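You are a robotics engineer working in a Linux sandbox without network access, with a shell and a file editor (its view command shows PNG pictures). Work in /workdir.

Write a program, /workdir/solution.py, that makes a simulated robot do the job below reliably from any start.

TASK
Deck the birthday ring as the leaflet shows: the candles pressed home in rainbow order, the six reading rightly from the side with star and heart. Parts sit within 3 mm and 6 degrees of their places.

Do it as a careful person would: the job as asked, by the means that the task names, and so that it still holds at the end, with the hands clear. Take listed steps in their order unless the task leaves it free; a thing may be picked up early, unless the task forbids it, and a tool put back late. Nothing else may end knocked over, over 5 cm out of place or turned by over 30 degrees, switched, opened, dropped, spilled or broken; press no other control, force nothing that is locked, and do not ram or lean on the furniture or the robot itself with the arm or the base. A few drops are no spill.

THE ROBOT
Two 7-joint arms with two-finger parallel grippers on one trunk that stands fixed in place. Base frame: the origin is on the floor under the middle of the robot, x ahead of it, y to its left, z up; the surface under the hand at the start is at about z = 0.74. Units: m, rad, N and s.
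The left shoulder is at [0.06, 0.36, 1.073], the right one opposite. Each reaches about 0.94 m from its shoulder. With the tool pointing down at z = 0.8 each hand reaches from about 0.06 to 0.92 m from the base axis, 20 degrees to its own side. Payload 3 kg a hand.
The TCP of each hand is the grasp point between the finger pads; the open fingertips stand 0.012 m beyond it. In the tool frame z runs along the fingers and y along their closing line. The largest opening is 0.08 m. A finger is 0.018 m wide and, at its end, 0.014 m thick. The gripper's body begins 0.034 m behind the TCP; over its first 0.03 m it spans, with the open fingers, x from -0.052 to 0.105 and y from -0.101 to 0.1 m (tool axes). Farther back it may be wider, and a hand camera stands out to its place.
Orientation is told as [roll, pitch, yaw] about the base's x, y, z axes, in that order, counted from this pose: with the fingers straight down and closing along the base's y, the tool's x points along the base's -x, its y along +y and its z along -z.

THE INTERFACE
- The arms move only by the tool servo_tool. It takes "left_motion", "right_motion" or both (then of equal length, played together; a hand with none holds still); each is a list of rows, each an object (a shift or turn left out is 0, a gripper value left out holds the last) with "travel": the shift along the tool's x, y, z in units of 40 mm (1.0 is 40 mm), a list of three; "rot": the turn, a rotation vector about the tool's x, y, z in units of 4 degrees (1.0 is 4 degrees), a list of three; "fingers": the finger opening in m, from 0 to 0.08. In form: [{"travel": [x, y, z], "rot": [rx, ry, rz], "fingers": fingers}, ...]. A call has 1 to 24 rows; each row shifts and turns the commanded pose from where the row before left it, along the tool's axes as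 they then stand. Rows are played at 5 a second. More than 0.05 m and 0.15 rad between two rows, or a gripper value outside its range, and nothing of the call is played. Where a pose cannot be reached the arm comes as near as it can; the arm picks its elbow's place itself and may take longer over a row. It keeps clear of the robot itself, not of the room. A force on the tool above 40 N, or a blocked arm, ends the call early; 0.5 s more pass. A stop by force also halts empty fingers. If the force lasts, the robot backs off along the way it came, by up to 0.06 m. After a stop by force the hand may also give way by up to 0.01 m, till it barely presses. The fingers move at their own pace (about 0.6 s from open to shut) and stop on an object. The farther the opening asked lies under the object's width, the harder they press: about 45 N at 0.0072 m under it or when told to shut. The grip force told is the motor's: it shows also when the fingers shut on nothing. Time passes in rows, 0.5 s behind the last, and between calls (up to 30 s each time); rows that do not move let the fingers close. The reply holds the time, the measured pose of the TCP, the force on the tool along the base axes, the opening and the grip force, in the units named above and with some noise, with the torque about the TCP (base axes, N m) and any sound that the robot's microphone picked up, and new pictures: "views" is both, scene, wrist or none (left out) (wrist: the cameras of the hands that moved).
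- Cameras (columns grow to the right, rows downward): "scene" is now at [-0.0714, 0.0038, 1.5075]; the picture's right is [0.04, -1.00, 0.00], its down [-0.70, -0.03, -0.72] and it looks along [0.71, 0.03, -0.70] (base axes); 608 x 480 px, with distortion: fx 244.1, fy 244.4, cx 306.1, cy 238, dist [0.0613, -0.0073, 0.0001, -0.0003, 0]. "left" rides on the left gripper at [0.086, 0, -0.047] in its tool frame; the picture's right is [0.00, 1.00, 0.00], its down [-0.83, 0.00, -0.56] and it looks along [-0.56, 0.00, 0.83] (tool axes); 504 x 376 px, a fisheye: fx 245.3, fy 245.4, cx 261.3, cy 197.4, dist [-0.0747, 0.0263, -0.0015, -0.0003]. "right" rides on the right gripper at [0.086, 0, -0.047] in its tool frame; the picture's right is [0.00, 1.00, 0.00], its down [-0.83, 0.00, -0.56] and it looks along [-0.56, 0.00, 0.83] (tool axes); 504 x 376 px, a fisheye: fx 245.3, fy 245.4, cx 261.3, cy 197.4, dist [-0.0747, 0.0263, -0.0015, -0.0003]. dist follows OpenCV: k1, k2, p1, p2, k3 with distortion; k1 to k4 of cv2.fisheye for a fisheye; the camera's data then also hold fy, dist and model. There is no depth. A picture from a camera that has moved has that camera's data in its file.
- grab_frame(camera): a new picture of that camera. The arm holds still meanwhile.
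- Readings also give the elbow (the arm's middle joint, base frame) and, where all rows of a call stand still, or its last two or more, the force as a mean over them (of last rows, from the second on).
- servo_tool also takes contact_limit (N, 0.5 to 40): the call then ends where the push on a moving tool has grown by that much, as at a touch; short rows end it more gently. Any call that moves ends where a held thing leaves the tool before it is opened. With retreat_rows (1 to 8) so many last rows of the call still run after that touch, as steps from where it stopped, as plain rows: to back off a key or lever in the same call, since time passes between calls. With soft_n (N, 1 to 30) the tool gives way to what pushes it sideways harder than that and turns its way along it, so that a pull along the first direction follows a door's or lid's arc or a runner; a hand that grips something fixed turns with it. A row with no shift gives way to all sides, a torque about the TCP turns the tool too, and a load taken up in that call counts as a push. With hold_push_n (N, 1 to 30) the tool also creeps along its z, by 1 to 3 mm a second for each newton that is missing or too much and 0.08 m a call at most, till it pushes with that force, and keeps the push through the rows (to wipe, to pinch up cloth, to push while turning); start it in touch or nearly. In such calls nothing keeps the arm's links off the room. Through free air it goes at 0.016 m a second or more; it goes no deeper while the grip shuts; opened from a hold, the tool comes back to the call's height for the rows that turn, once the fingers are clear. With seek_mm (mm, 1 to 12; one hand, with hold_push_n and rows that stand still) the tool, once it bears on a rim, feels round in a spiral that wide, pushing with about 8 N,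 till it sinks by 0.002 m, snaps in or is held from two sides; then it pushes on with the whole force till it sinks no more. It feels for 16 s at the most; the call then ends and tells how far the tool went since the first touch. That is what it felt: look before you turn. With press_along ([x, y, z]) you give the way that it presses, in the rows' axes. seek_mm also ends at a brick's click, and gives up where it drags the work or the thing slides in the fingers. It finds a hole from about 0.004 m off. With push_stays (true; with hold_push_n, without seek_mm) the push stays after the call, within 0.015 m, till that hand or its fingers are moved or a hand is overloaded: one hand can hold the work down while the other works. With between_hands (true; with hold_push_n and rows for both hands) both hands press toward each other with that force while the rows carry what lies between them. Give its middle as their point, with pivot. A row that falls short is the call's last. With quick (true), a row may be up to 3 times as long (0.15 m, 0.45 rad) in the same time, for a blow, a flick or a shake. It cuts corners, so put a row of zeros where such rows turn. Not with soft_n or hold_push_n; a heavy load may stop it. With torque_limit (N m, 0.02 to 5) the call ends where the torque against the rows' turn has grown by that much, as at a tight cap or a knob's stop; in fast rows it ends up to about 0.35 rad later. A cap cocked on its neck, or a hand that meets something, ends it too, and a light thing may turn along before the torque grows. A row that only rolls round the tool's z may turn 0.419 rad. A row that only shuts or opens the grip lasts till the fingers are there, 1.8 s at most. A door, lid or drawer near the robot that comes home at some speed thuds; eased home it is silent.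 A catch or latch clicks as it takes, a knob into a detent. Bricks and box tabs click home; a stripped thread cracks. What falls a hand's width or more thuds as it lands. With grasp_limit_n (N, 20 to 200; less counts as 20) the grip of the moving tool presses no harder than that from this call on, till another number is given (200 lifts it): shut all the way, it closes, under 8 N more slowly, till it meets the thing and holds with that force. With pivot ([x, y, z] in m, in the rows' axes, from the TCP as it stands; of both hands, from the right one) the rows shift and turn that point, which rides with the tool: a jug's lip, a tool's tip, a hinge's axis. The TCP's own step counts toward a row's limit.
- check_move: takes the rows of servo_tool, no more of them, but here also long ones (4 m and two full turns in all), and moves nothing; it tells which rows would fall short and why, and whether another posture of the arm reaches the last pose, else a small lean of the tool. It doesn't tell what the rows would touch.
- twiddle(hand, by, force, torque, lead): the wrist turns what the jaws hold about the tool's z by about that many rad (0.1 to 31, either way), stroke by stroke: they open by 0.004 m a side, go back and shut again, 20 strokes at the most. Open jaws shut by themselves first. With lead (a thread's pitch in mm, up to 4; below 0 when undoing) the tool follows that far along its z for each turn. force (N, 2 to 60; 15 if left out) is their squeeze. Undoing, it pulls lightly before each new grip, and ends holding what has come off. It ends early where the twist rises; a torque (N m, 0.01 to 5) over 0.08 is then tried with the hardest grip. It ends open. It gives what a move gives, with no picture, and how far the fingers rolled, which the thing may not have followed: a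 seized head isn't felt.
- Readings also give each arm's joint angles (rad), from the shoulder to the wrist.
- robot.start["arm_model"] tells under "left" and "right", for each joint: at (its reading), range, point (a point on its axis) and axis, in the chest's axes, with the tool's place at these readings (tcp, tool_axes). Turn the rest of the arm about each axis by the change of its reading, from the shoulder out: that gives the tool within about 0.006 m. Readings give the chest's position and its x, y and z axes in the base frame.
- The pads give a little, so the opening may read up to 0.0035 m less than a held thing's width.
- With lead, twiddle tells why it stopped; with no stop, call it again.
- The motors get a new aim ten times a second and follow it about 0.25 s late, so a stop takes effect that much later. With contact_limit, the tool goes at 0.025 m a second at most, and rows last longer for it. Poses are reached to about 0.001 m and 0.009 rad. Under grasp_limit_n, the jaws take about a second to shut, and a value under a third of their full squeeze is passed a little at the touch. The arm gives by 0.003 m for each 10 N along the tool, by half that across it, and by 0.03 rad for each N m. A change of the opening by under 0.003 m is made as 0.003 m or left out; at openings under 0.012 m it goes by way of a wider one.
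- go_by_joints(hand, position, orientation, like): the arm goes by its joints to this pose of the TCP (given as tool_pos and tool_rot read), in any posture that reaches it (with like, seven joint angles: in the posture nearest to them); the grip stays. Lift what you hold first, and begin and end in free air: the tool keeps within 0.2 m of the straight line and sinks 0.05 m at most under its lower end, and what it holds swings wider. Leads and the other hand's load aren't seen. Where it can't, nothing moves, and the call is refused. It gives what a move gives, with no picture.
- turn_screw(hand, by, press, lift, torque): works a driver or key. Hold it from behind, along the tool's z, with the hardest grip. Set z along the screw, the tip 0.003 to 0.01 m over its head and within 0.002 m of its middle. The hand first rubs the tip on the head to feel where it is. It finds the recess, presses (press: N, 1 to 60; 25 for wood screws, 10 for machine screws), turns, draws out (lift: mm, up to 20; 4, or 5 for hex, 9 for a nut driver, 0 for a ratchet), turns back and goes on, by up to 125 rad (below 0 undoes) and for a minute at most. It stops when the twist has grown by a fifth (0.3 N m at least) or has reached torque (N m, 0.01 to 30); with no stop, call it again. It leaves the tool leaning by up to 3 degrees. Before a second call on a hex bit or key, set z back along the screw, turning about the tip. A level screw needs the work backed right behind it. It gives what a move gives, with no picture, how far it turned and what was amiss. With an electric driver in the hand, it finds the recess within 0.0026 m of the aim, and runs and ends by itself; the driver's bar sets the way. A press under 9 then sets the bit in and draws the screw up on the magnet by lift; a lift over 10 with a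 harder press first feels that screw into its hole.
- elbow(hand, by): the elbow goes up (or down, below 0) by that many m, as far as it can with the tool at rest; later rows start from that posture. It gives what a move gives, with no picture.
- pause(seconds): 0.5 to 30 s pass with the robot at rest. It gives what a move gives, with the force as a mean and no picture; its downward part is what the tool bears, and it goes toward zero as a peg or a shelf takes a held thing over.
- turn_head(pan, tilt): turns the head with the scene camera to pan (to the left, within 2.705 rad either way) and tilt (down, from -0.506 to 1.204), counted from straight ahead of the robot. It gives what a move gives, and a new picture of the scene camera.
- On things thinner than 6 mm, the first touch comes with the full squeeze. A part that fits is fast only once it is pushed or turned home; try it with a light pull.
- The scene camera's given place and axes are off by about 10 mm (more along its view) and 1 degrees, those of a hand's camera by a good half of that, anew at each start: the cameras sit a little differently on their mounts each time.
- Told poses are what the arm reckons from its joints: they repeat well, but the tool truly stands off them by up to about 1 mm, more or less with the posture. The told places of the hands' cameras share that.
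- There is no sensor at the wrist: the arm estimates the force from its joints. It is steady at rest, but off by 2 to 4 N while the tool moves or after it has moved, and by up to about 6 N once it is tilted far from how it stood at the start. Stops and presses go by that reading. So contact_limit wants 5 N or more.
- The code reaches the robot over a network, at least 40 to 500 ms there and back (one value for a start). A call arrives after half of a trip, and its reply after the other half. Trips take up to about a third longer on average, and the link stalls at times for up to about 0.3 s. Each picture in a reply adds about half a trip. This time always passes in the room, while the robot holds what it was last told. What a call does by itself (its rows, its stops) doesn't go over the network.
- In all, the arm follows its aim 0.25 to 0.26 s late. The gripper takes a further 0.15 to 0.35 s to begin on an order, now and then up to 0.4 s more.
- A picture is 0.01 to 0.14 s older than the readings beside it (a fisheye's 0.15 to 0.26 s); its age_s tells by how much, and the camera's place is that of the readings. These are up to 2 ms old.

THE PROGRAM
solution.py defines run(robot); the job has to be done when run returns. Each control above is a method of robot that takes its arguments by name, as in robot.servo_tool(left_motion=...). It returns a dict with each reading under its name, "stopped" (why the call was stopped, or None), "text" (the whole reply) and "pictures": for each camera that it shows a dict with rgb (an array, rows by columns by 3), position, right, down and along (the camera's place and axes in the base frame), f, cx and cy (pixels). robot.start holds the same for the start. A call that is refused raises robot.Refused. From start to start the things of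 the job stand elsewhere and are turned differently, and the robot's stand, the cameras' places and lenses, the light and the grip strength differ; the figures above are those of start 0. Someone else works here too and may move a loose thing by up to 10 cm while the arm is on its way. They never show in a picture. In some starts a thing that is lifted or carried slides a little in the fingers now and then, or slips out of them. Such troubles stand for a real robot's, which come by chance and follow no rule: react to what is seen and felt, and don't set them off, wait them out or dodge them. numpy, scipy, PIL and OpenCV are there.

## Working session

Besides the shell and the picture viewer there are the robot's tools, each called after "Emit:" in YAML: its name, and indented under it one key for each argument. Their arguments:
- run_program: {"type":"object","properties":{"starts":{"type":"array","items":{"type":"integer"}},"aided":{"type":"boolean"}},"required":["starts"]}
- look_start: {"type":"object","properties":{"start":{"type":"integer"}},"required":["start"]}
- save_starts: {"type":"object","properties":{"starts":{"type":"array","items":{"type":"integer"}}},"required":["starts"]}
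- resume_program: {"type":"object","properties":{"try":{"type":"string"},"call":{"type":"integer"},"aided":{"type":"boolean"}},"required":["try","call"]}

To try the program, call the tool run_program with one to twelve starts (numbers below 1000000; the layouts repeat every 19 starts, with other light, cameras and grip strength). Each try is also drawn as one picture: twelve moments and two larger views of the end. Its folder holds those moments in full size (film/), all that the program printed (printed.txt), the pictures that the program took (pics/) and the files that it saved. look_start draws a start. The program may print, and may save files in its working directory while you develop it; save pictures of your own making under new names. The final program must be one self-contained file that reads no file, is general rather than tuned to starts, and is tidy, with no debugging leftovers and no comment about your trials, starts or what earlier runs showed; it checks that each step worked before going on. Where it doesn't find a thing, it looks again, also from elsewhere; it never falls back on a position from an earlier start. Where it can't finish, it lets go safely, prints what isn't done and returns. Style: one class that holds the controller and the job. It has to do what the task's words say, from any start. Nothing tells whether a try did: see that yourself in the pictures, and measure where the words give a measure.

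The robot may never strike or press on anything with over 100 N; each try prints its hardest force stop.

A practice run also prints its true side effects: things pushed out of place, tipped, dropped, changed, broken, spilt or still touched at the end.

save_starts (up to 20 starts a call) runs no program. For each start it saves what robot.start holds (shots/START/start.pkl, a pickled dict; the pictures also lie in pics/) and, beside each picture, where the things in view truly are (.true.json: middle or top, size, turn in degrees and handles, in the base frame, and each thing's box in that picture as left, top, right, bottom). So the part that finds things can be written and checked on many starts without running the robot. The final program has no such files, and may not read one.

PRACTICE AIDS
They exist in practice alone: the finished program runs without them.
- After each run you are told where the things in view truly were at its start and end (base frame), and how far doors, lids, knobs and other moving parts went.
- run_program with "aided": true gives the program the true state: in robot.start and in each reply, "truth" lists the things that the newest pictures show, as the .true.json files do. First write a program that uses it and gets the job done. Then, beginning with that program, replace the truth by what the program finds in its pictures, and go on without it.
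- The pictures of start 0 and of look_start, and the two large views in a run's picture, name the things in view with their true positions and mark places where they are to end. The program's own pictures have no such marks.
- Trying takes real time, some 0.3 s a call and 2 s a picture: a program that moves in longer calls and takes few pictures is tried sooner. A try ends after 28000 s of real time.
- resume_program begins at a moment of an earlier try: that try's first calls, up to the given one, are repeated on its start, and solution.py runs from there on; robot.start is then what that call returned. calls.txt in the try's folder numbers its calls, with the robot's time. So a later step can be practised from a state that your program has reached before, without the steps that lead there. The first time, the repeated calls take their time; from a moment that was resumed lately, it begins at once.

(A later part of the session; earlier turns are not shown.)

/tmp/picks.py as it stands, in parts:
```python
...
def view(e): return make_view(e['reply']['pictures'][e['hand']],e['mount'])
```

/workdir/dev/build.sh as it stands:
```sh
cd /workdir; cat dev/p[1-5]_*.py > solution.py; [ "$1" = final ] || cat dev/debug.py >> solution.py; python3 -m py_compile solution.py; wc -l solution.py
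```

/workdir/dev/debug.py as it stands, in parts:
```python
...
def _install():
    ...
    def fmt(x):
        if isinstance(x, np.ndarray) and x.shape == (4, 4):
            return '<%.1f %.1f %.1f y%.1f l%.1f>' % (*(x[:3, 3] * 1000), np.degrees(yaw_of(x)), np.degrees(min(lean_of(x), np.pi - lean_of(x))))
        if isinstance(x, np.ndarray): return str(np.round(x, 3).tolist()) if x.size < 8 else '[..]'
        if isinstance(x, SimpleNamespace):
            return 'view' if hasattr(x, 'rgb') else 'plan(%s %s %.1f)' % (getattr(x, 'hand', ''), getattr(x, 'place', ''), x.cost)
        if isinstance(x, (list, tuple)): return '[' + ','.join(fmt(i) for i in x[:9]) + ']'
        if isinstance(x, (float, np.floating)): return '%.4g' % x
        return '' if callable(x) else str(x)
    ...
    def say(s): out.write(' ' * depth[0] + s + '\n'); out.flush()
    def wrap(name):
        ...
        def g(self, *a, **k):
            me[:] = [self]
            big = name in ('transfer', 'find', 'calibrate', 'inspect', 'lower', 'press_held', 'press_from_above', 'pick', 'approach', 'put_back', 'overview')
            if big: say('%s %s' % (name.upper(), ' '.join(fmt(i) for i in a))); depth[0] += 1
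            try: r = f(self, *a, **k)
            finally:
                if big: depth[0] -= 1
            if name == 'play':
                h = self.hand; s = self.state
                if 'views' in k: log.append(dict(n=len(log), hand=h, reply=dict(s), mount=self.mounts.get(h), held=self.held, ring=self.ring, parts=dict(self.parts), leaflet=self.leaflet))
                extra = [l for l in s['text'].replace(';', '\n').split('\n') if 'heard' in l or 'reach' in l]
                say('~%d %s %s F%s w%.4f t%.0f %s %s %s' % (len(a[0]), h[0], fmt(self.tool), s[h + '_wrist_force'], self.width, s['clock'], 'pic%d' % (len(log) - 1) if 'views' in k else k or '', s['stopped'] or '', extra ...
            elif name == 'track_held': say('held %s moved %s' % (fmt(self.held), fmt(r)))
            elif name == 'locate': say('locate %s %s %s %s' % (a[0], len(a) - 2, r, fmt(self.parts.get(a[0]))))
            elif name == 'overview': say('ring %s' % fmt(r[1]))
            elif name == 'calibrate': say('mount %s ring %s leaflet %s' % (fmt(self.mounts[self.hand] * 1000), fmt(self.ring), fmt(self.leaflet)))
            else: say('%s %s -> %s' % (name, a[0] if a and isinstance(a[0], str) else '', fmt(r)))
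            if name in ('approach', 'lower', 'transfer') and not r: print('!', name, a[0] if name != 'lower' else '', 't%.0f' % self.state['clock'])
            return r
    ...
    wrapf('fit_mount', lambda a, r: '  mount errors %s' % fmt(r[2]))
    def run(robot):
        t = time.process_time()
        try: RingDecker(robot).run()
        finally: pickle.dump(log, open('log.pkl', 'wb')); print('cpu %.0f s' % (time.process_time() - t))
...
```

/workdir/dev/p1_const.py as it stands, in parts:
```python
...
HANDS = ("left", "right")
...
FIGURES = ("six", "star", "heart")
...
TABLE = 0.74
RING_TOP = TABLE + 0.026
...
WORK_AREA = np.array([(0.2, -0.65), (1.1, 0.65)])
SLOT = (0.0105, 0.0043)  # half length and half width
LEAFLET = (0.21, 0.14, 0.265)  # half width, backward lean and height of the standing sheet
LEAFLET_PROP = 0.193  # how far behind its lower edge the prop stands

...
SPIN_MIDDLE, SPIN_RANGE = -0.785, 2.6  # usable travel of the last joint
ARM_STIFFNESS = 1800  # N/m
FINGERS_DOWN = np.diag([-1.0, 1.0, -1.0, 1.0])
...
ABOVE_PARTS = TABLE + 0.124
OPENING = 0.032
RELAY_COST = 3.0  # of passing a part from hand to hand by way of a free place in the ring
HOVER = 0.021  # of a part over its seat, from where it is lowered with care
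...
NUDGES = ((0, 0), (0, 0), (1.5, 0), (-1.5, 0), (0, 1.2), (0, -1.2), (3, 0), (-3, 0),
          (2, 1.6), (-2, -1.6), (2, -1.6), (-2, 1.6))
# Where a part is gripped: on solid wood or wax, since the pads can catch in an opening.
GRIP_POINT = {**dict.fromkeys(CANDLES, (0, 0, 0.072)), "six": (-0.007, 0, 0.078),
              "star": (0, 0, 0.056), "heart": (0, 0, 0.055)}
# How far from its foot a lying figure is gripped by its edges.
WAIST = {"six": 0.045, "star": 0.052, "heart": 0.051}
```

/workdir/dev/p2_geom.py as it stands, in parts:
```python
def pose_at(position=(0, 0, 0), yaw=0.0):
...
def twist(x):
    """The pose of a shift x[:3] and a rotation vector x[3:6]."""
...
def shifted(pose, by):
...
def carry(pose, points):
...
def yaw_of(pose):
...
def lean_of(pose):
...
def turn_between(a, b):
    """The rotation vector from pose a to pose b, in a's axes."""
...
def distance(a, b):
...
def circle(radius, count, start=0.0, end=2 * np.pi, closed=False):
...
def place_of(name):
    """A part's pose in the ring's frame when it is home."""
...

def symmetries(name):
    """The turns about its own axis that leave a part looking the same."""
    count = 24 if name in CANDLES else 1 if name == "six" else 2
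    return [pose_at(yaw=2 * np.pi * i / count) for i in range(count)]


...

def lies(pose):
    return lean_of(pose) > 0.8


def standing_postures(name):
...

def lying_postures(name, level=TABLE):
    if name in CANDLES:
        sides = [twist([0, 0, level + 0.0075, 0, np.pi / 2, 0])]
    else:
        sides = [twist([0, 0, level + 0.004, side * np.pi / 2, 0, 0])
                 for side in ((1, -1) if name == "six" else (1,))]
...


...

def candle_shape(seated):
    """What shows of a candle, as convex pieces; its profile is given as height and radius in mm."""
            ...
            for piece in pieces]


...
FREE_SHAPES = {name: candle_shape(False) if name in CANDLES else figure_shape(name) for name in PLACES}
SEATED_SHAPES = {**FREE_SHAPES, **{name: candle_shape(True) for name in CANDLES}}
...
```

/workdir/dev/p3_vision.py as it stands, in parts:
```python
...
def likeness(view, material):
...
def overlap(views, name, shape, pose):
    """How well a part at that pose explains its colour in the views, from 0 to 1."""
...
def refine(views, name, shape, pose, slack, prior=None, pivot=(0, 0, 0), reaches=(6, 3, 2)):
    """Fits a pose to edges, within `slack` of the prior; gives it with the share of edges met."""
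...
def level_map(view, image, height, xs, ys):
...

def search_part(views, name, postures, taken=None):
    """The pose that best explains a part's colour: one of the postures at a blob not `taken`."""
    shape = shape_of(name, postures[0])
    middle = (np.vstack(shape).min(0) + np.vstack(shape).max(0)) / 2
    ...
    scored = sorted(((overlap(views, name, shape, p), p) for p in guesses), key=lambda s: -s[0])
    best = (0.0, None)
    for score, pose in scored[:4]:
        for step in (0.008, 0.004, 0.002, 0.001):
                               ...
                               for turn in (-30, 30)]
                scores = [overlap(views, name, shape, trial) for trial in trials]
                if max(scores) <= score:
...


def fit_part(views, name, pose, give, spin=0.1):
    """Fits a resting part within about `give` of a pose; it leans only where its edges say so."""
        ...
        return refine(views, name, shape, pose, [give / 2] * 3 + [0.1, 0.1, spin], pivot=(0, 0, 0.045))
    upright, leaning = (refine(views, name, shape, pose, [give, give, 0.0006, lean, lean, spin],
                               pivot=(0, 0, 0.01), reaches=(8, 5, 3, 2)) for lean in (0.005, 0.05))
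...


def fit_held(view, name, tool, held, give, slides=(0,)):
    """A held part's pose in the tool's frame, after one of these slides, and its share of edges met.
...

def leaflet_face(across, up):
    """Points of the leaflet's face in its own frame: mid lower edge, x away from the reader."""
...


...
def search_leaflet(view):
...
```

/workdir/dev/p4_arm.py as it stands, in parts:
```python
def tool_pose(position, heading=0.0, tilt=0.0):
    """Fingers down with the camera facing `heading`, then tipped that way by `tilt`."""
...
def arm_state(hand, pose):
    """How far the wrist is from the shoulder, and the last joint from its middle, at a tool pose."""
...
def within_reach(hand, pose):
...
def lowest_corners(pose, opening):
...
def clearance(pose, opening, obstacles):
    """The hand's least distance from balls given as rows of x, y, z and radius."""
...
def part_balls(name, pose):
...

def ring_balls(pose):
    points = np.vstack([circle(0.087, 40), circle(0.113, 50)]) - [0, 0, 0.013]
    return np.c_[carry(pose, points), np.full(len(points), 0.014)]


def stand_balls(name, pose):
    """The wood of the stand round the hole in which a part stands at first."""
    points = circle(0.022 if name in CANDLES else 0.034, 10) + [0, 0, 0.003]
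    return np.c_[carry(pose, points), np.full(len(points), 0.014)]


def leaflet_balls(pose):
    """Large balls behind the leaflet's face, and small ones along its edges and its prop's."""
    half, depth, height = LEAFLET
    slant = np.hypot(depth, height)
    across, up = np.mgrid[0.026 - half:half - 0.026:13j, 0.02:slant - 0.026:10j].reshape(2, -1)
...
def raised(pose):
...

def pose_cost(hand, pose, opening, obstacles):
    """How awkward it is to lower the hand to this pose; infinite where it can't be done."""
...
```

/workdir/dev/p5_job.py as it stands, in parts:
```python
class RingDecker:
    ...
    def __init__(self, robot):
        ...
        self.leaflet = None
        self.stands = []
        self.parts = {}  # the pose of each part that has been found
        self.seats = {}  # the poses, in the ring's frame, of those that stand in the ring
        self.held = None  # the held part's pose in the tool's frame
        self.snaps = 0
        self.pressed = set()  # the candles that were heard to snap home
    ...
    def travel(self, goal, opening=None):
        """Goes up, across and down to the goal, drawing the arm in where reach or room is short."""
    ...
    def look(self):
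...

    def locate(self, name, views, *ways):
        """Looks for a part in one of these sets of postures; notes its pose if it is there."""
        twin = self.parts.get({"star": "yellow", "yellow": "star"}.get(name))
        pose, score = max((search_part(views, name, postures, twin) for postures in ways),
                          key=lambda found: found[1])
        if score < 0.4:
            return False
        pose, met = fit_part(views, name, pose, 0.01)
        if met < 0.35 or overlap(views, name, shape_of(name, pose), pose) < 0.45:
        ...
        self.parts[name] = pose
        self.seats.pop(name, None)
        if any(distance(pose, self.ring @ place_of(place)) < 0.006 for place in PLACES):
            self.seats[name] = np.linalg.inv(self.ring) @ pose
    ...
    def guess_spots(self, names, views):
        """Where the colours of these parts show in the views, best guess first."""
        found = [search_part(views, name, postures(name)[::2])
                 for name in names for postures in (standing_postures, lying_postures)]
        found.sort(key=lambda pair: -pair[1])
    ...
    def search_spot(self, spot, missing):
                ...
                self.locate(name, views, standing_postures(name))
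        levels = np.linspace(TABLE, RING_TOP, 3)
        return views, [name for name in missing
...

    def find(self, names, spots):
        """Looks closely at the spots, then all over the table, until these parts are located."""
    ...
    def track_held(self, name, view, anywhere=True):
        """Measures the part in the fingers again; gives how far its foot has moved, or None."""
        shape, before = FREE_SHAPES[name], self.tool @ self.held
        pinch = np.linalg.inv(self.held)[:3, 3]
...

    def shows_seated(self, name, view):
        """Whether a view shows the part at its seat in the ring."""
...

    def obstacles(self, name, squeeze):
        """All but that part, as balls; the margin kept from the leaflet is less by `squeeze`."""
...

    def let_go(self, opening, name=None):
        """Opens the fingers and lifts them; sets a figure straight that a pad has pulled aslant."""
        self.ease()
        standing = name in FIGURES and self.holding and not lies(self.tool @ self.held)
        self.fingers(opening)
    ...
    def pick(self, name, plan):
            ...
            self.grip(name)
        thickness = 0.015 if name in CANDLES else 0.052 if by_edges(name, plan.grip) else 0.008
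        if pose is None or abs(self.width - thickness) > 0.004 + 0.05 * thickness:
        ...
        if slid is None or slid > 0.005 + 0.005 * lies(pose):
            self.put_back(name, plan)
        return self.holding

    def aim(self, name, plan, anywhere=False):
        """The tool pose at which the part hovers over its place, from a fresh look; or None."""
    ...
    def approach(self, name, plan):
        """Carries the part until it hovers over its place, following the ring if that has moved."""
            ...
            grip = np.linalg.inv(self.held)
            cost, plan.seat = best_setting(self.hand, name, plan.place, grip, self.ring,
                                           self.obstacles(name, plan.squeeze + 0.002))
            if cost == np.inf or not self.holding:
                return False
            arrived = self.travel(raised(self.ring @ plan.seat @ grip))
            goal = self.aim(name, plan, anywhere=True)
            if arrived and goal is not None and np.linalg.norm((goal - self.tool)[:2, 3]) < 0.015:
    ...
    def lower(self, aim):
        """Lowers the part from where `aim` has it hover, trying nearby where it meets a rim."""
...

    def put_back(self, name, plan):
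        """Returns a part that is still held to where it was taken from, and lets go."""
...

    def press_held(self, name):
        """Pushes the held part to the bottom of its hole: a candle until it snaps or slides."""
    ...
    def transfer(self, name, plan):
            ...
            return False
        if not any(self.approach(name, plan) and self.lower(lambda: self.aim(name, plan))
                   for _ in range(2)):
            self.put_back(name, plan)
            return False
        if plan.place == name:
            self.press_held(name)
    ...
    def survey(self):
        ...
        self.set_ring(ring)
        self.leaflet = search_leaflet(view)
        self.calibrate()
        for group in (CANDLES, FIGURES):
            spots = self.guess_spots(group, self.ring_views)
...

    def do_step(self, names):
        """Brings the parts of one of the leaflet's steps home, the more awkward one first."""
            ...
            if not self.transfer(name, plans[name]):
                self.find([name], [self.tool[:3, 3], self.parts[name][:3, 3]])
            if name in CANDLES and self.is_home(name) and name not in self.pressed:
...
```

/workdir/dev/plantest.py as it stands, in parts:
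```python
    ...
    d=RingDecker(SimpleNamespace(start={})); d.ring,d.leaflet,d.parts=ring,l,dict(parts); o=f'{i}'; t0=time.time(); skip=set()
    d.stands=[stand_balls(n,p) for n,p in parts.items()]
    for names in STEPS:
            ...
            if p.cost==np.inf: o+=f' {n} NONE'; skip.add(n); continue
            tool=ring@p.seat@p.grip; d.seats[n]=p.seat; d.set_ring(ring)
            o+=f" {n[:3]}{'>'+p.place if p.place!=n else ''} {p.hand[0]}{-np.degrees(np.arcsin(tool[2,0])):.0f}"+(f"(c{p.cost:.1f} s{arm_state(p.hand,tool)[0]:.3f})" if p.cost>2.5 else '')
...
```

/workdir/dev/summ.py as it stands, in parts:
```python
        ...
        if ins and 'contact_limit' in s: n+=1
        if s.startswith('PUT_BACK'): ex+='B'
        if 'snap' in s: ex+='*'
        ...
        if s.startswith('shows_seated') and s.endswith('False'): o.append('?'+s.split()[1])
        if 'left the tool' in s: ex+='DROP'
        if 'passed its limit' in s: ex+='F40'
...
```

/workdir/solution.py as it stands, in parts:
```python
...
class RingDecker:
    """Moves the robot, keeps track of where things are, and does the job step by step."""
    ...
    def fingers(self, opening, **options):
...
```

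View /workdir/v/a.png

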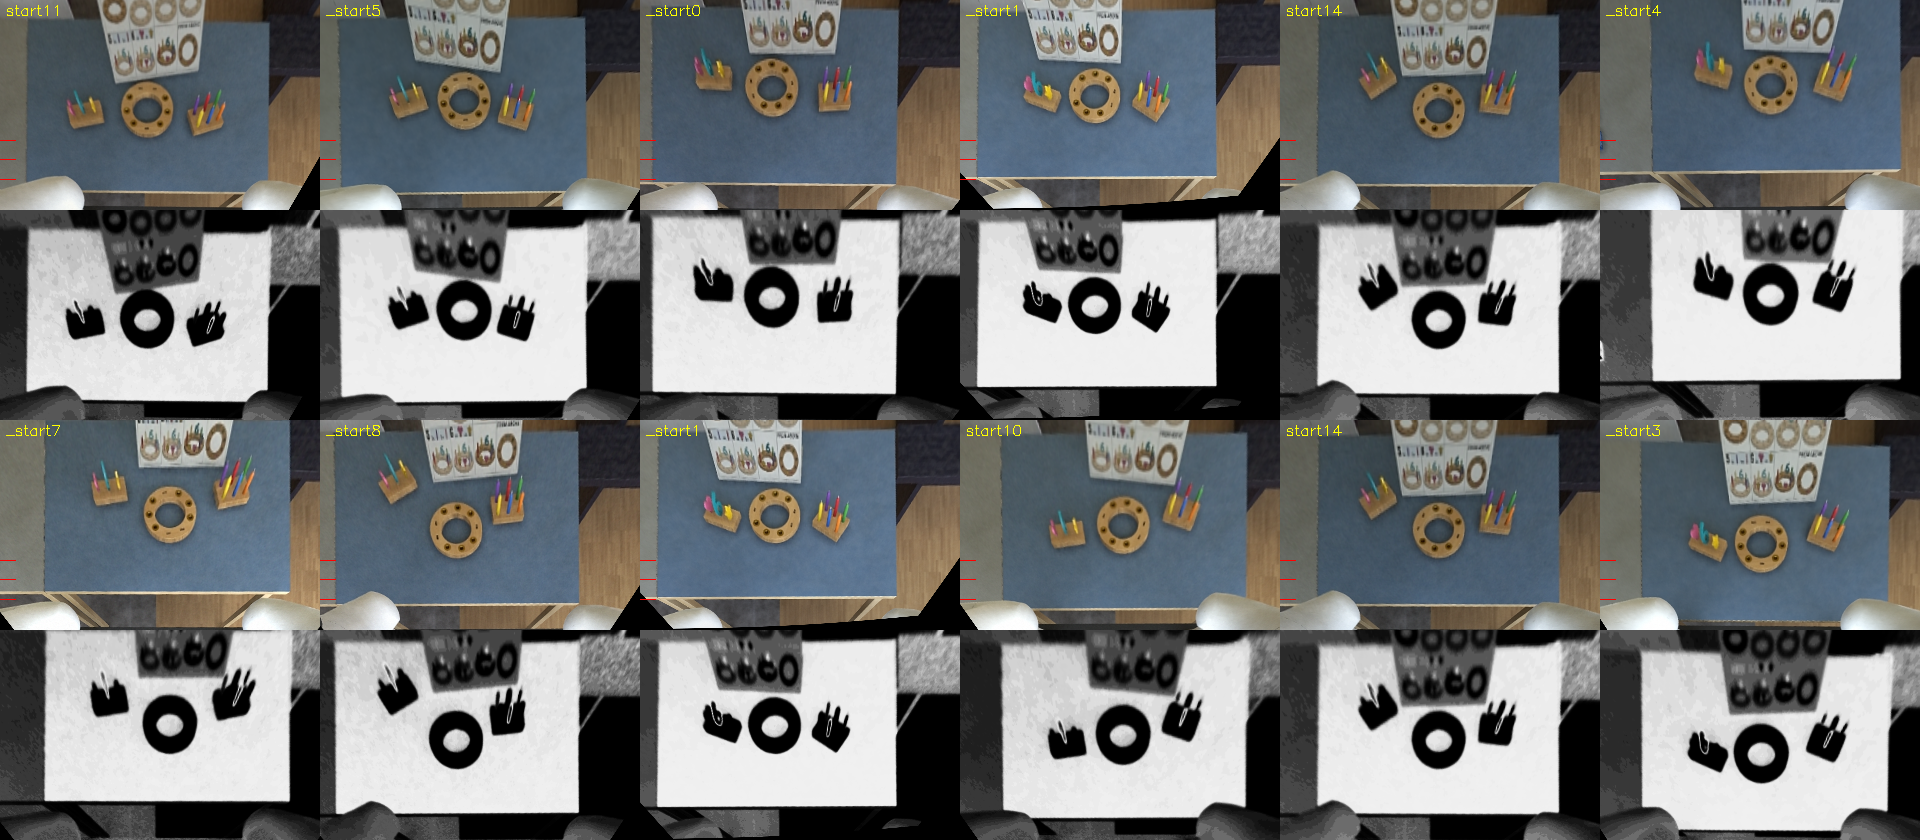

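```bash
cd /workdir && mkdir -p dev/bak3 && cp dev/p[1-5]_*.py dev/debug.py dev/bak3/ && python3 - <<'E'
import re
def sub(f,a,b,n=1):
    s=open(f).read(); assert s.count(a)>=1,(f,a); assert n==0 or s.count(a)==n,(f,a,s.count(a)); open(f,'w').write(s.replace(a,b))
def between(f,a,b,new):
    s=open(f).read(); i=s.index(a); j=s.index(b,i) if b else len(s); open(f,'w').write(s[:i]+new+s[j:])
P1,P2,P3,P4,P5=['dev/'+n for n in('p1_const.py','p2_geom.py','p3_vision.py','p4_arm.py','p5_job.py')]
# ---- constants
sub(P1,'SLOT = (0.0105, 0.0043)  # half length and half width\n','SLOT = (0.0105, 0.0043)  # half length and half width\nSTANDS = {CANDLES: (0.075, 0.055, 0.028), FIGURES: (0.08, 0.045, 0.026)}  # the same, and height\n')
sub(P1,'ARM_STIFFNESS =','MAX_LEAN = np.radians(62)  # of the tool\nARM_STIFFNESS =')
sub(P1,'RELAY_COST = 3.0  # of passing a part from hand to hand by way of a free place in the ring','RELAY_COST = 3.0  # of setting a part down on its way home, to change hands or grips')
sub(P1,'(2, 1.6), (-2, -1.6), (2, -1.6), (-2, 1.6))','(2, 1.6), (-2, -1.6), (2, -1.6), (-2, 1.6), (4.5, 0), (-4.5, 0))')
between(P1,'# How far from its foot a lying',None,'''# How far from its foot a fallen part may be gripped: a figure by its waist or its tab.
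FALLEN_GRIPS = {**dict.fromkeys(CANDLES, (0.072, 0.052, 0.018)), "six": (0.045, 0.008),
                "star": (0.052, 0.008), "heart": (0.051, 0.008)}


''')
# ---- geometry
sub(P2,'def symmetries(name):','''def seats_at(place, ring):
    return [ring @ place_of(place) @ turn for turn in symmetries(place)]


def symmetries(name):''')
sub(P2,'''def lies(pose):
    return lean_of(pose) > 0.8
''','''def fallen(pose):
    return lean_of(pose) > 0.25
''')
between(P2,'def lying_postures(','def candle_shape','''def fallen_postures(name, level=TABLE, slope=0.0):
    """A part's poses with its middle over the origin, on that level, with its top raised by `slope`."""
    if name in CANDLES:
        sides = [twist([0, 0, level + 0.0075, 0, np.pi / 2 - slope, 0])]
    else:
        sides = [twist([0, 0, level + 0.004, side * (np.pi / 2 - slope), 0, 0])
                 for side in ((1, -1) if name == "six" else (1,))]
    return [pose_at(yaw=np.radians(15 * i)) @ side @ pose_at([0, 0, -0.045])
            for side in sides for i in range(24)]


def shape_of(name, pose):
    return (FREE_SHAPES if fallen(pose) else SEATED_SHAPES)[name]


''')
# ---- vision
between(P3,'def search_part(','    shape = shape_of','''def search_part(views, name, postures, taken=None, loose=False):
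    """The pose that best explains a part's colour: one of the postures at a blob not `taken`.

    A loose search also lets the part rise, sink and tip away from the posture.
    """
''')
between(P3,'''    best = (0.0, None)
    for score, pose in scored[:4]''','''                scores = [overlap(views''','''    freedoms = np.diag([1, 1, 1, 30, 30, 30])[[2, 3, 4] * loose + [5] * (len(postures) > 1)]
    moves = np.vstack([np.c_[circle(1, 6), np.zeros((6, 3))], freedoms, -freedoms])
    best = (0.0, None)
    for score, pose in scored[:2 if loose else 4]:
        for step in (0.008, 0.004, 0.002, 0.001):
            for _ in range(6):
                centre = carry(pose, middle)
                trials = [shifted(twist(step * move) @ shifted(pose, -centre), centre) for move in moves]
''')
between(P3,'def fit_part(','    upright, leaning','''def fit_part(views, name, pose):
    """Fits a resting part near a pose; one that stands leans only where its edges say so."""
    shape, spin = shape_of(name, pose), 0.1 if name in FIGURES else 1e-4
    if fallen(pose):
        starts = [pose] + [pose @ twist([0, 0, 0.094, np.pi, 0, 0])] * (name in CANDLES)
        pose, met = max((refine(views, name, shape, start, [0.005] * 3 + [0.1, 0.1, spin],
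                                pivot=(0, 0, 0.045)) for start in starts), key=lambda fit: fit[1])
        roll = np.arctan2(-pose[2, 1], -pose[2, 0]) * (name in CANDLES)
        return pose @ pose_at(yaw=roll), met
''')
sub(P3,'[give, give, 0.0006, lean, lean, spin]','[0.01, 0.01, 0.0006, lean, lean, spin]')
sub(P3,'def leaflet_face(','''def bare_spots(view):
    """The roomiest spots of bare cloth in front of the robot: to its right, ahead, to its left."""
    xs, ys = np.arange(0.1, 0.9, 0.01), np.arange(-0.7, 0.7, 0.01)
    bare = level_map(view, likeness(view, "cloth") * view.valid, TABLE, xs, ys) > 0.5
    room = 0.01 * cv2.distanceTransform(bare.astype(np.uint8), cv2.DIST_L2, 5)
    x, y = np.meshgrid(xs, ys, indexing="ij")
    spots = []
    for side in (-0.25, 0.0, 0.25):
        best = np.argmax(np.minimum(room, 0.15) - 0.3 * np.hypot(x - 0.5, y - side))
        if room.flat[best] > 0.08:
            spots.append(np.array([x.flat[best], y.flat[best], 0]))
    return spots


def leaflet_face(''')
# ---- arm and planning
between(P4,'def ring_balls(','def leaflet_balls','''def ring_balls(pose):
    points = np.vstack([circle(radius, 70) for radius in np.linspace(0.081, 0.119, 5)])
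    return np.c_[carry(pose, points - [0, 0, 0.009]), np.full(len(points), 0.007)]


def stand_balls(poses, size):
    """The top of the stand in which parts have these poses."""
    feet = np.array([pose[:2, 3] for pose in poses])
    along = np.linalg.svd(feet - feet.mean(0))[2][0]
    top = pose_at([*feet.mean(0), TABLE + size[2] - 0.009], np.arctan2(along[1], along[0]))
    x, y = np.mgrid[-1:1:15j, -1:1:11j].reshape(2, -1) * (np.c_[size[:2],].T - 0.006)
    return np.c_[carry(top, np.c_[x, y, 0 * x]), np.full(len(x), 0.007)]


''')
between(P4,'def pose_cost(',None,'''def lean_cost(tool):
    lean = np.pi - lean_of(tool)
    return (lean / 0.5) ** 2 if lean < MAX_LEAN else np.inf


def pose_cost(hand, pose, opening, scene):
    """How awkward it is to lower the hand to this pose; infinite where it can't be done."""
    if not (within_reach(hand, pose) and within_reach(hand, raised(pose))):
        return np.inf
    room = min(clearance(pose, opening, scene.balls), clearance(raised(pose), opening, scene.balls))
    if room < 0.003:
        return np.inf
    stretch, spin = arm_state(hand, pose)
    failures = sum(other == hand and np.abs((pose - tool)[:3] * [1, 1, 1, 15]).max() < 0.2
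                   for other, tool in scene.failures)
    return (2 * max(1 - room / 0.012, 0) ** 2 + 1.5 * (max(stretch - 0.67, 0) / 0.04) ** 2
            + 0.1 * abs(spin + SPIN_MIDDLE) + (spin / SPIN_RANGE) ** 8 + lean_cost(pose) + failures)


def best_setting(hand, name, grip, goals, scene):
    """The cheapest of these goals for a part in that grip; the camera should look into the ring."""
    options = []
    for goal in goals:
        tool = goal @ grip
        inward = (scene.ring - tool)[:2, 3]
        facing = inward @ tool[:2, 0] / np.linalg.norm(inward)
        options.append((pose_cost(hand, tool, opening_for(name, grip), scene) + 0.15 * facing, goal))
    return min(options, key=lambda option: option[0])


def by_edges(name, grip):
    return name in FIGURES and abs(grip[0, 1]) > 0.7


def span_of(name, grip):
    """How wide a part is between the pads."""
    if by_edges(name, grip):
        return 0.052 if grip[2, 3] > 0.03 else 0.02
    return 0.015 if name in CANDLES else 0.008


def opening_for(name, grip):
    return span_of(name, grip) + (0.017 if name in CANDLES else 0.024)


def grips_on(name, pose):
    """Tool poses in the part's frame, in groups that differ only by a turn about its axis."""
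    if not fallen(pose):
        return [[turn @ tool_pose(GRIP_POINT[name], heading, tilt) for turn in symmetries(name)]
                for tilt in sorted(np.radians(np.arange(-60, 61, 5)), key=abs)
                for heading in ((0, np.pi) if name == "six" else (0,))]
    flat = name in FIGURES and abs(pose[2, 0]) < abs(pose[2, 1])
    points = [GRIP_POINT[name]] if name in FIGURES and not flat else [
        (0, 0, height) for height in FALLEN_GRIPS[name]]
    groups = []
    for point in points:
        tips = carry(pose, point)[2] - (0.0055 if name in CANDLES else 0.0028)
        for heading in np.array([0, np.pi]) + flat * np.pi / 2:
            for tilt in np.radians(np.arange(-150, 151, 7.5)):
                tool = pose @ tool_pose(point, heading, tilt)
                lift = tips - lowest_corners(tool, 0)[0]
                groups.append([np.linalg.inv(pose) @ shifted(tool, [0, 0, lift])])
    return groups


def plan_transfer(name, pose, stop, scene, limit):
    """The best hand and grip (the tool's pose in the part's frame) to bring a part to a stop.

    A stop is the name of a place in the ring, or None, with the poses that the part may have there.
    """
    place, goals = stop
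    at_pick = SimpleNamespace(balls=np.vstack([scene.balls, part_balls(name, pose)]),
                              failures=scene.failures)
    best = SimpleNamespace(cost=np.inf)
    for grips in grips_on(name, pose):
        opening, setting = opening_for(name, grips[0]), min(lean_cost(g @ grips[0]) for g in goals[:2])
        for hand in HANDS if lean_cost(pose @ grips[0]) + setting < min(best.cost, limit) else ():
            picks = [pose_cost(hand, pose @ grip, opening, at_pick) for grip in grips]
            if min(picks) + setting < min(best.cost, limit):
                grip = grips[np.argmin(picks)]
                cost, goal = best_setting(hand, name, grip, goals, scene)
                if min(picks) + cost < min(best.cost, limit):
                    best = SimpleNamespace(cost=min(picks) + cost, hand=hand, grip=grip,
                                           opening=opening, place=place, goal=goal)
    return best


def plan_route(name, pose, stages, scene, limit=np.inf):
    """The first transfer on a part's best way home, by at most one stop from each stage in turn."""
    best = plan_transfer(name, pose, (name, seats_at(name, scene.ring)), scene, limit)
    for index in reversed(range(len(stages))):
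        for stop in stages[index]:
            spare = min(best.cost, limit) - RELAY_COST
            first = plan_transfer(name, pose, stop, scene, spare) if spare > 0 else best
            if first.cost < spare:
                rest = plan_route(name, first.goal, stages[index + 1:], scene, spare - first.cost)
                first.cost += RELAY_COST + rest.cost
                best = min(best, first, key=lambda plan: plan.cost)
    return best


''')
sub(P1,'OPENING = 0.032\n','')
# ---- job
sub(P5,'''        self.stands = []
''','''        self.stands = []
        self.bare_spots = []
        self.origins = {}  # where each part stood in its stand
        self.failures = []  # hands and tool poses that didn't work out
''')
between(P5,'    def locate(','        if score < 0.4','''    def locate(self, name, views, *ways):
        """Looks for a part in one of these sets of postures; notes its pose if it is there."""
        twin = self.parts.get({"star": "yellow", "yellow": "star"}.get(name))
        pose, score = max((search_part(views, name, postures, twin, len(ways) > 1) for postures in ways),
                          key=lambda found: found[1])
''')
sub(P5,'fit_part(views, name, pose, 0.01)','fit_part(views, name, pose)')
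sub(P5,'(standing_postures, lying_postures)','(standing_postures, fallen_postures)')
between(P5,'        levels = np.linspace','    def find(','''        slopes = ((TABLE, 0), (RING_TOP, 0), (0.755, 0.4), (0.755, -0.4), (0.795, 0.9), (0.78, -0.7))
        return views, [name for name in missing
                       if not self.locate(name, views, standing_postures(name))
                       and not self.locate(name, views, *(fallen_postures(name, *s) for s in slopes))]

''')
between(P5,'''        shape, before = FREE_SHAPES[name], self.tool @ self.held''','    def shows_seated','''        slides = np.arange(0, 0.037, 0.002) if anywhere else (0,)
        held, met = fit_held(view, name, self.tool, self.held, 0.0006, slides)
        if not self.holding or met < 0.3:
            return None
        before, self.held = self.held, held
        return distance(held, before)

''')
between(P5,'    def obstacles(','    def let_go','''    def scene(self, name, squeeze):
        """What a plan for that part must heed; the margin from the leaflet is less by `squeeze`."""
        others = [part_balls(other, pose) for other, pose in self.parts.items() if other != name]
        balls = np.vstack([ring_balls(self.ring), leaflet_balls(self.leaflet) - [0, 0, 0, squeeze],
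                           *self.stands, *others])
        return SimpleNamespace(ring=self.ring, balls=balls, failures=self.failures)

    def stages(self, name):
        """Where a part may be set down: if fallen, on the cloth or in its stand; then in the ring."""
        places = [(place, seats_at(place, self.ring))
                  for place in (CANDLES if name in CANDLES else FIGURES) if place != name
                  and all(distance(seat, place_of(place)) > 0.02 for seat in self.seats.values())]
        if not fallen(self.parts[name]):
            return [places]
        rests = [(None, [shifted(posture, spot) @ pose_at(yaw=roll) for roll in (0, np.pi)])
                 for spot in self.bare_spots for posture in fallen_postures(name)[:24:3]]
        stand = [(None, [origin @ turn for turn in symmetries("star" if name == "six" else name)])
                 for other, origin in self.origins.items() if other == name]
        return [rests, stand, places]

    def plan(self, name):
        """The next transfer of a part: home, or to a stop from where home is easier."""
        for squeeze in (0, 0.004, 0.008, 0.012):
            plan = plan_route(name, self.parts[name], self.stages(name), self.scene(name, squeeze))
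            plan.squeeze = squeeze
            if plan.cost < np.inf:
                break
        return plan

''')
sub(P5,'not lies(','not fallen(',0); sub(P5,' lies(',' fallen(',0)
between(P5,'        thickness = 0.015 if','        self.seats.pop(name, None)\n        if not fallen','''        span = span_of(name, plan.grip)
        if pose is None or abs(self.width - span) > 0.004 + 0.05 * span:
            self.failures.append((self.hand, self.parts[name] @ plan.grip))
            self.let_go(plan.opening)
            return False
        squared = pose @ pose_at(yaw=turn_between(pose @ plan.grip, self.tool) @ plan.grip[2, :3])
        self.held, _ = fit_held(self.look(), name, self.tool, np.linalg.inv(self.tool) @ squared, 0.002)
        self.parts[name] = pose = self.tool @ self.held
''')
sub(P5,'''            cost, plan.seat = best_setting(self.hand, name, plan.place, grip, self.ring,
                                           self.obstacles(name, plan.squeeze + 0.002))
            if cost == np.inf or not self.holding:
                return False
            arrived = self.travel(raised(self.ring @ plan.seat @ grip))
''','''            cost, goal = best_setting(self.hand, name, grip, seats_at(plan.place, self.ring),
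                                      self.scene(name, plan.squeeze + 0.002))
            if cost == np.inf or not self.holding:
                return False
            plan.seat = np.linalg.inv(self.ring) @ goal
            arrived = self.travel(raised(goal @ grip))
''')
between(P5,'    def put_back(','    def press_held','''    def set_down(self, name, goal, opening):
        """Sets a part that is still held on the table or in its stand, and lets go."""
        if self.holding:
            self.parts[name] = goal if fallen(goal) else pose_at(goal[:3, 3], yaw_of(goal))
            hover = shifted(self.parts[name], [0, 0, HOVER]) @ np.linalg.inv(self.held)
            self.travel(shifted(hover, [0, 0, 0.02]))
            self.lower(lambda: hover)
        self.let_go(opening, name)

''')
sub(P5,'''            self.put_back(name, plan)
        return self.holding''','''            self.set_down(name, pose, plan.opening)
        return self.holding''')
sub(P5,'''        if not any(self.approach(name, plan) and self.lower(lambda: self.aim(name, plan))
                   for _ in range(2)):
            self.put_back(name, plan)
            return False
''','''        if plan.place is None:
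            self.set_down(name, plan.goal, plan.opening)
            return False
        if not any(self.approach(name, plan) and self.lower(lambda: self.aim(name, plan))
                   for _ in range(2)):
            self.failures.append((self.hand, plan.goal @ plan.grip))
            self.set_down(name, self.parts[name], plan.opening)
            return False
''')
sub(P5,'''        self.leaflet = search_leaflet(view)
''','''        self.leaflet = search_leaflet(view)
        self.bare_spots = bare_spots(view)
''')
between(P5,'        for group in (CANDLES, FIGURES):','    def do_step','''        for group, size in STANDS.items():
            spots = self.guess_spots(group, self.ring_views)
            self.find(group, [np.median(spots, 0)] if spots else [])
            self.stands.append(stand_balls([self.parts[name] for name in group], size))
        self.origins = {name: pose for name, pose in self.parts.items() if not fallen(pose)}

''')
sub(P5,'[self.tool[:3, 3], self.parts[name][:3, 3]])','[self.tool[:3, 3], self.parts[name][:3, 3]])')
sub(P4,'(np.c_[size[:2],].T - 0.006)','(np.array(size[:2])[:, None] - 0.006)')
D='dev/debug.py'
sub(D,"'put_back'","'set_down'"); sub(D,' put_back ',' set_down ')
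sub('dev/summ.py',"s.startswith('PUT_BACK')","s.startswith(('PUT_BACK','SET_DOWN'))")
sub('dev/plantest.py',"d.stands=[stand_balls(n,p) for n,p in parts.items()]","d.stands=[stand_balls([parts[n] for n in g],s) for g,s in STANDS.items()]")
sub('dev/plantest.py',"tool=ring@p.seat@p.grip; d.seats[n]=p.seat","tool=p.goal@p.grip; d.seats[n]=np.linalg.inv(ring)@p.goal")
E
grep -n "lies\|lying\|put_back\|obstacles(" dev/p[1-5]*.py; sh dev/build.sh; python3 dev/plantest.py
```

```text
dev/p1_const.py:3:Poses are 4 x 4 matrices in the base frame, lengths are in metres. A part's frame lies at
dev/p1_const.py:5:lies at the middle of its top, with y toward the six.
1384 solution.py
0 six l-5 gre r yel l15 ora l20 blu r red l20(c2.9 s0.672) pur r10 hea l sta l 1.4
1 six l5 gre>red r(c3.4 s0.654) gre l5 yel l10 blu l15 ora r5 pur r25(c2.7 s0.700) red r hea l5 sta l 2.6
2 six l5 gre r yel l blu r ora l5 pur l red l hea l sta l 1.2
3 six r5 gre r yel r blu r ora r pur r red r hea l sta l 0.8
4 six>heart l5(c3.7 s0.602) six r-5 gre r yel r10 ora r20 blu r red r20 pur r hea l sta l 1.2
5 six l-5 gre r yel l blu l ora r pur l5 red r hea l sta l5 1.1
6 six r5 gre r yel r blu r ora r pur r red r hea r sta r 0.8
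7 six l20 gre r10 yel r15 blu r ora r pur r5 red r5 hea l sta l10 1.0
8 six l10 gre r yel r5 ora r20 blu r red r25(c2.8 s0.699) pur r sta l20 hea l5 1.3
9 six l5 gre r yel l blu r ora l pur r red l hea l sta l 1.0
10 six l5 gre r-5 yel r blu r ora r pur r red r hea l sta l 0.7
11 six l-5 gre r yel l blu l5 ora r pur l red r hea l-5 sta l 0.8
12 six r-5 gre r yel r blu r ora r pur r red r hea l sta l 0.9
13 six l10 gre r yel l10 blu r ora r5 pur r red r hea l sta l 1.1
14 six l-5 gre r yel r blu r ora r pur r red r10 sta l25(c2.8 s0.551) hea l 1.0
15 six l gre r yel r blu r ora r5 pur r red r5 hea l sta l 1.0
16 six l5 gre r yel r10 ora r20 blu r red r25 pur r5 hea l sta l 1.0
17 six l10 gre r yel r blu r ora r pur r red r hea l sta l 0.9
18 six l-5 gre r yel r blu r ora r pur r5 red r5 hea l sta l 0.8
```

```bash
cd /workdir && python3 - <<'E'
s=open('dev/debug.py').read()
s=s.replace("    def run(robot):\n","""    import os
    DROP = 0.0
    plain_move = RingDecker.move; dropped = set(); cur = []
    plain_pick = RingDecker.pick
    def pick(self, name, plan):
        cur[:] = [name]
        try: return plain_pick(self, name, plan)
        finally: cur[:] = []
    def move(self, goal, step=0.04, **k):
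        if cur and step == 0.015 and self.holding and cur[0] not in dropped and goal[2, 3] > 0.95:
            dropped.add(cur[0]); rng = np.random.default_rng(int(abs(self.tool[:3, 3] @ [1e6, 3e6, 7e6])))
            if rng.random() < DROP:
                plain_move(self, shifted(self.tool, [0, 0, rng.uniform(0.015, 0.05)]), 0.015)
                plain_move(self, shifted(self.tool, [*rng.normal(0, 0.003, 2), 0.005]) @ twist([0, 0, 0, *rng.normal(0, 0.02, 3)]), 0.015)
                say('INJECT ' + cur[0]); self.fingers(0.04); self.fingers(0.0); return False
        return plain_move(self, goal, step, **k)
    RingDecker.pick, RingDecker.move = pick, move
    def run(robot):
""")
s=s.replace("'plan(%s %s %.1f)' % (getattr(x, 'hand', ''), getattr(x, 'place', ''), x.cost)","'plan(%s %s %.1f %s)' % (getattr(x, 'hand', ''), getattr(x, 'place', ''), x.cost, fmt(getattr(x, 'grip', '')))")
s=s.replace("np.degrees(min(lean_of(x), np.pi - lean_of(x)))","np.degrees(min(lean_of(x), np.pi - lean_of(x)) if lean_of(x) > 2.0 else lean_of(x))")
open('dev/debug.py','w').write(s)
s=open('dev/summ.py').read()
s=s.replace("        if 'left the tool' in s","        if s.startswith('INJECT'): ex+='INJ'\n        if s.startswith('plan') and ' inf' in s and (not o or o[-1]!='NOPLAN:'+s.split()[1]): o.append('NOPLAN:'+s.split()[1])\n        if 'left the tool' in s")
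open('dev/summ.py','w').write(s)
open('dev/build.sh','w').write('''cd /workdir; cat dev/p[1-5]_*.py > solution.py; [ "$1" = final ] || sed "s/DROP = 0.0/DROP = ${1:-0.0}/" dev/debug.py >> solution.py; python3 -m py_compile solution.py; wc -l solution.py
''')
E
sh dev/build.sh 0.5; grep -n "DROP =" solution.py
```

```text
1401 solution.py
1380:    DROP = 0.5
```

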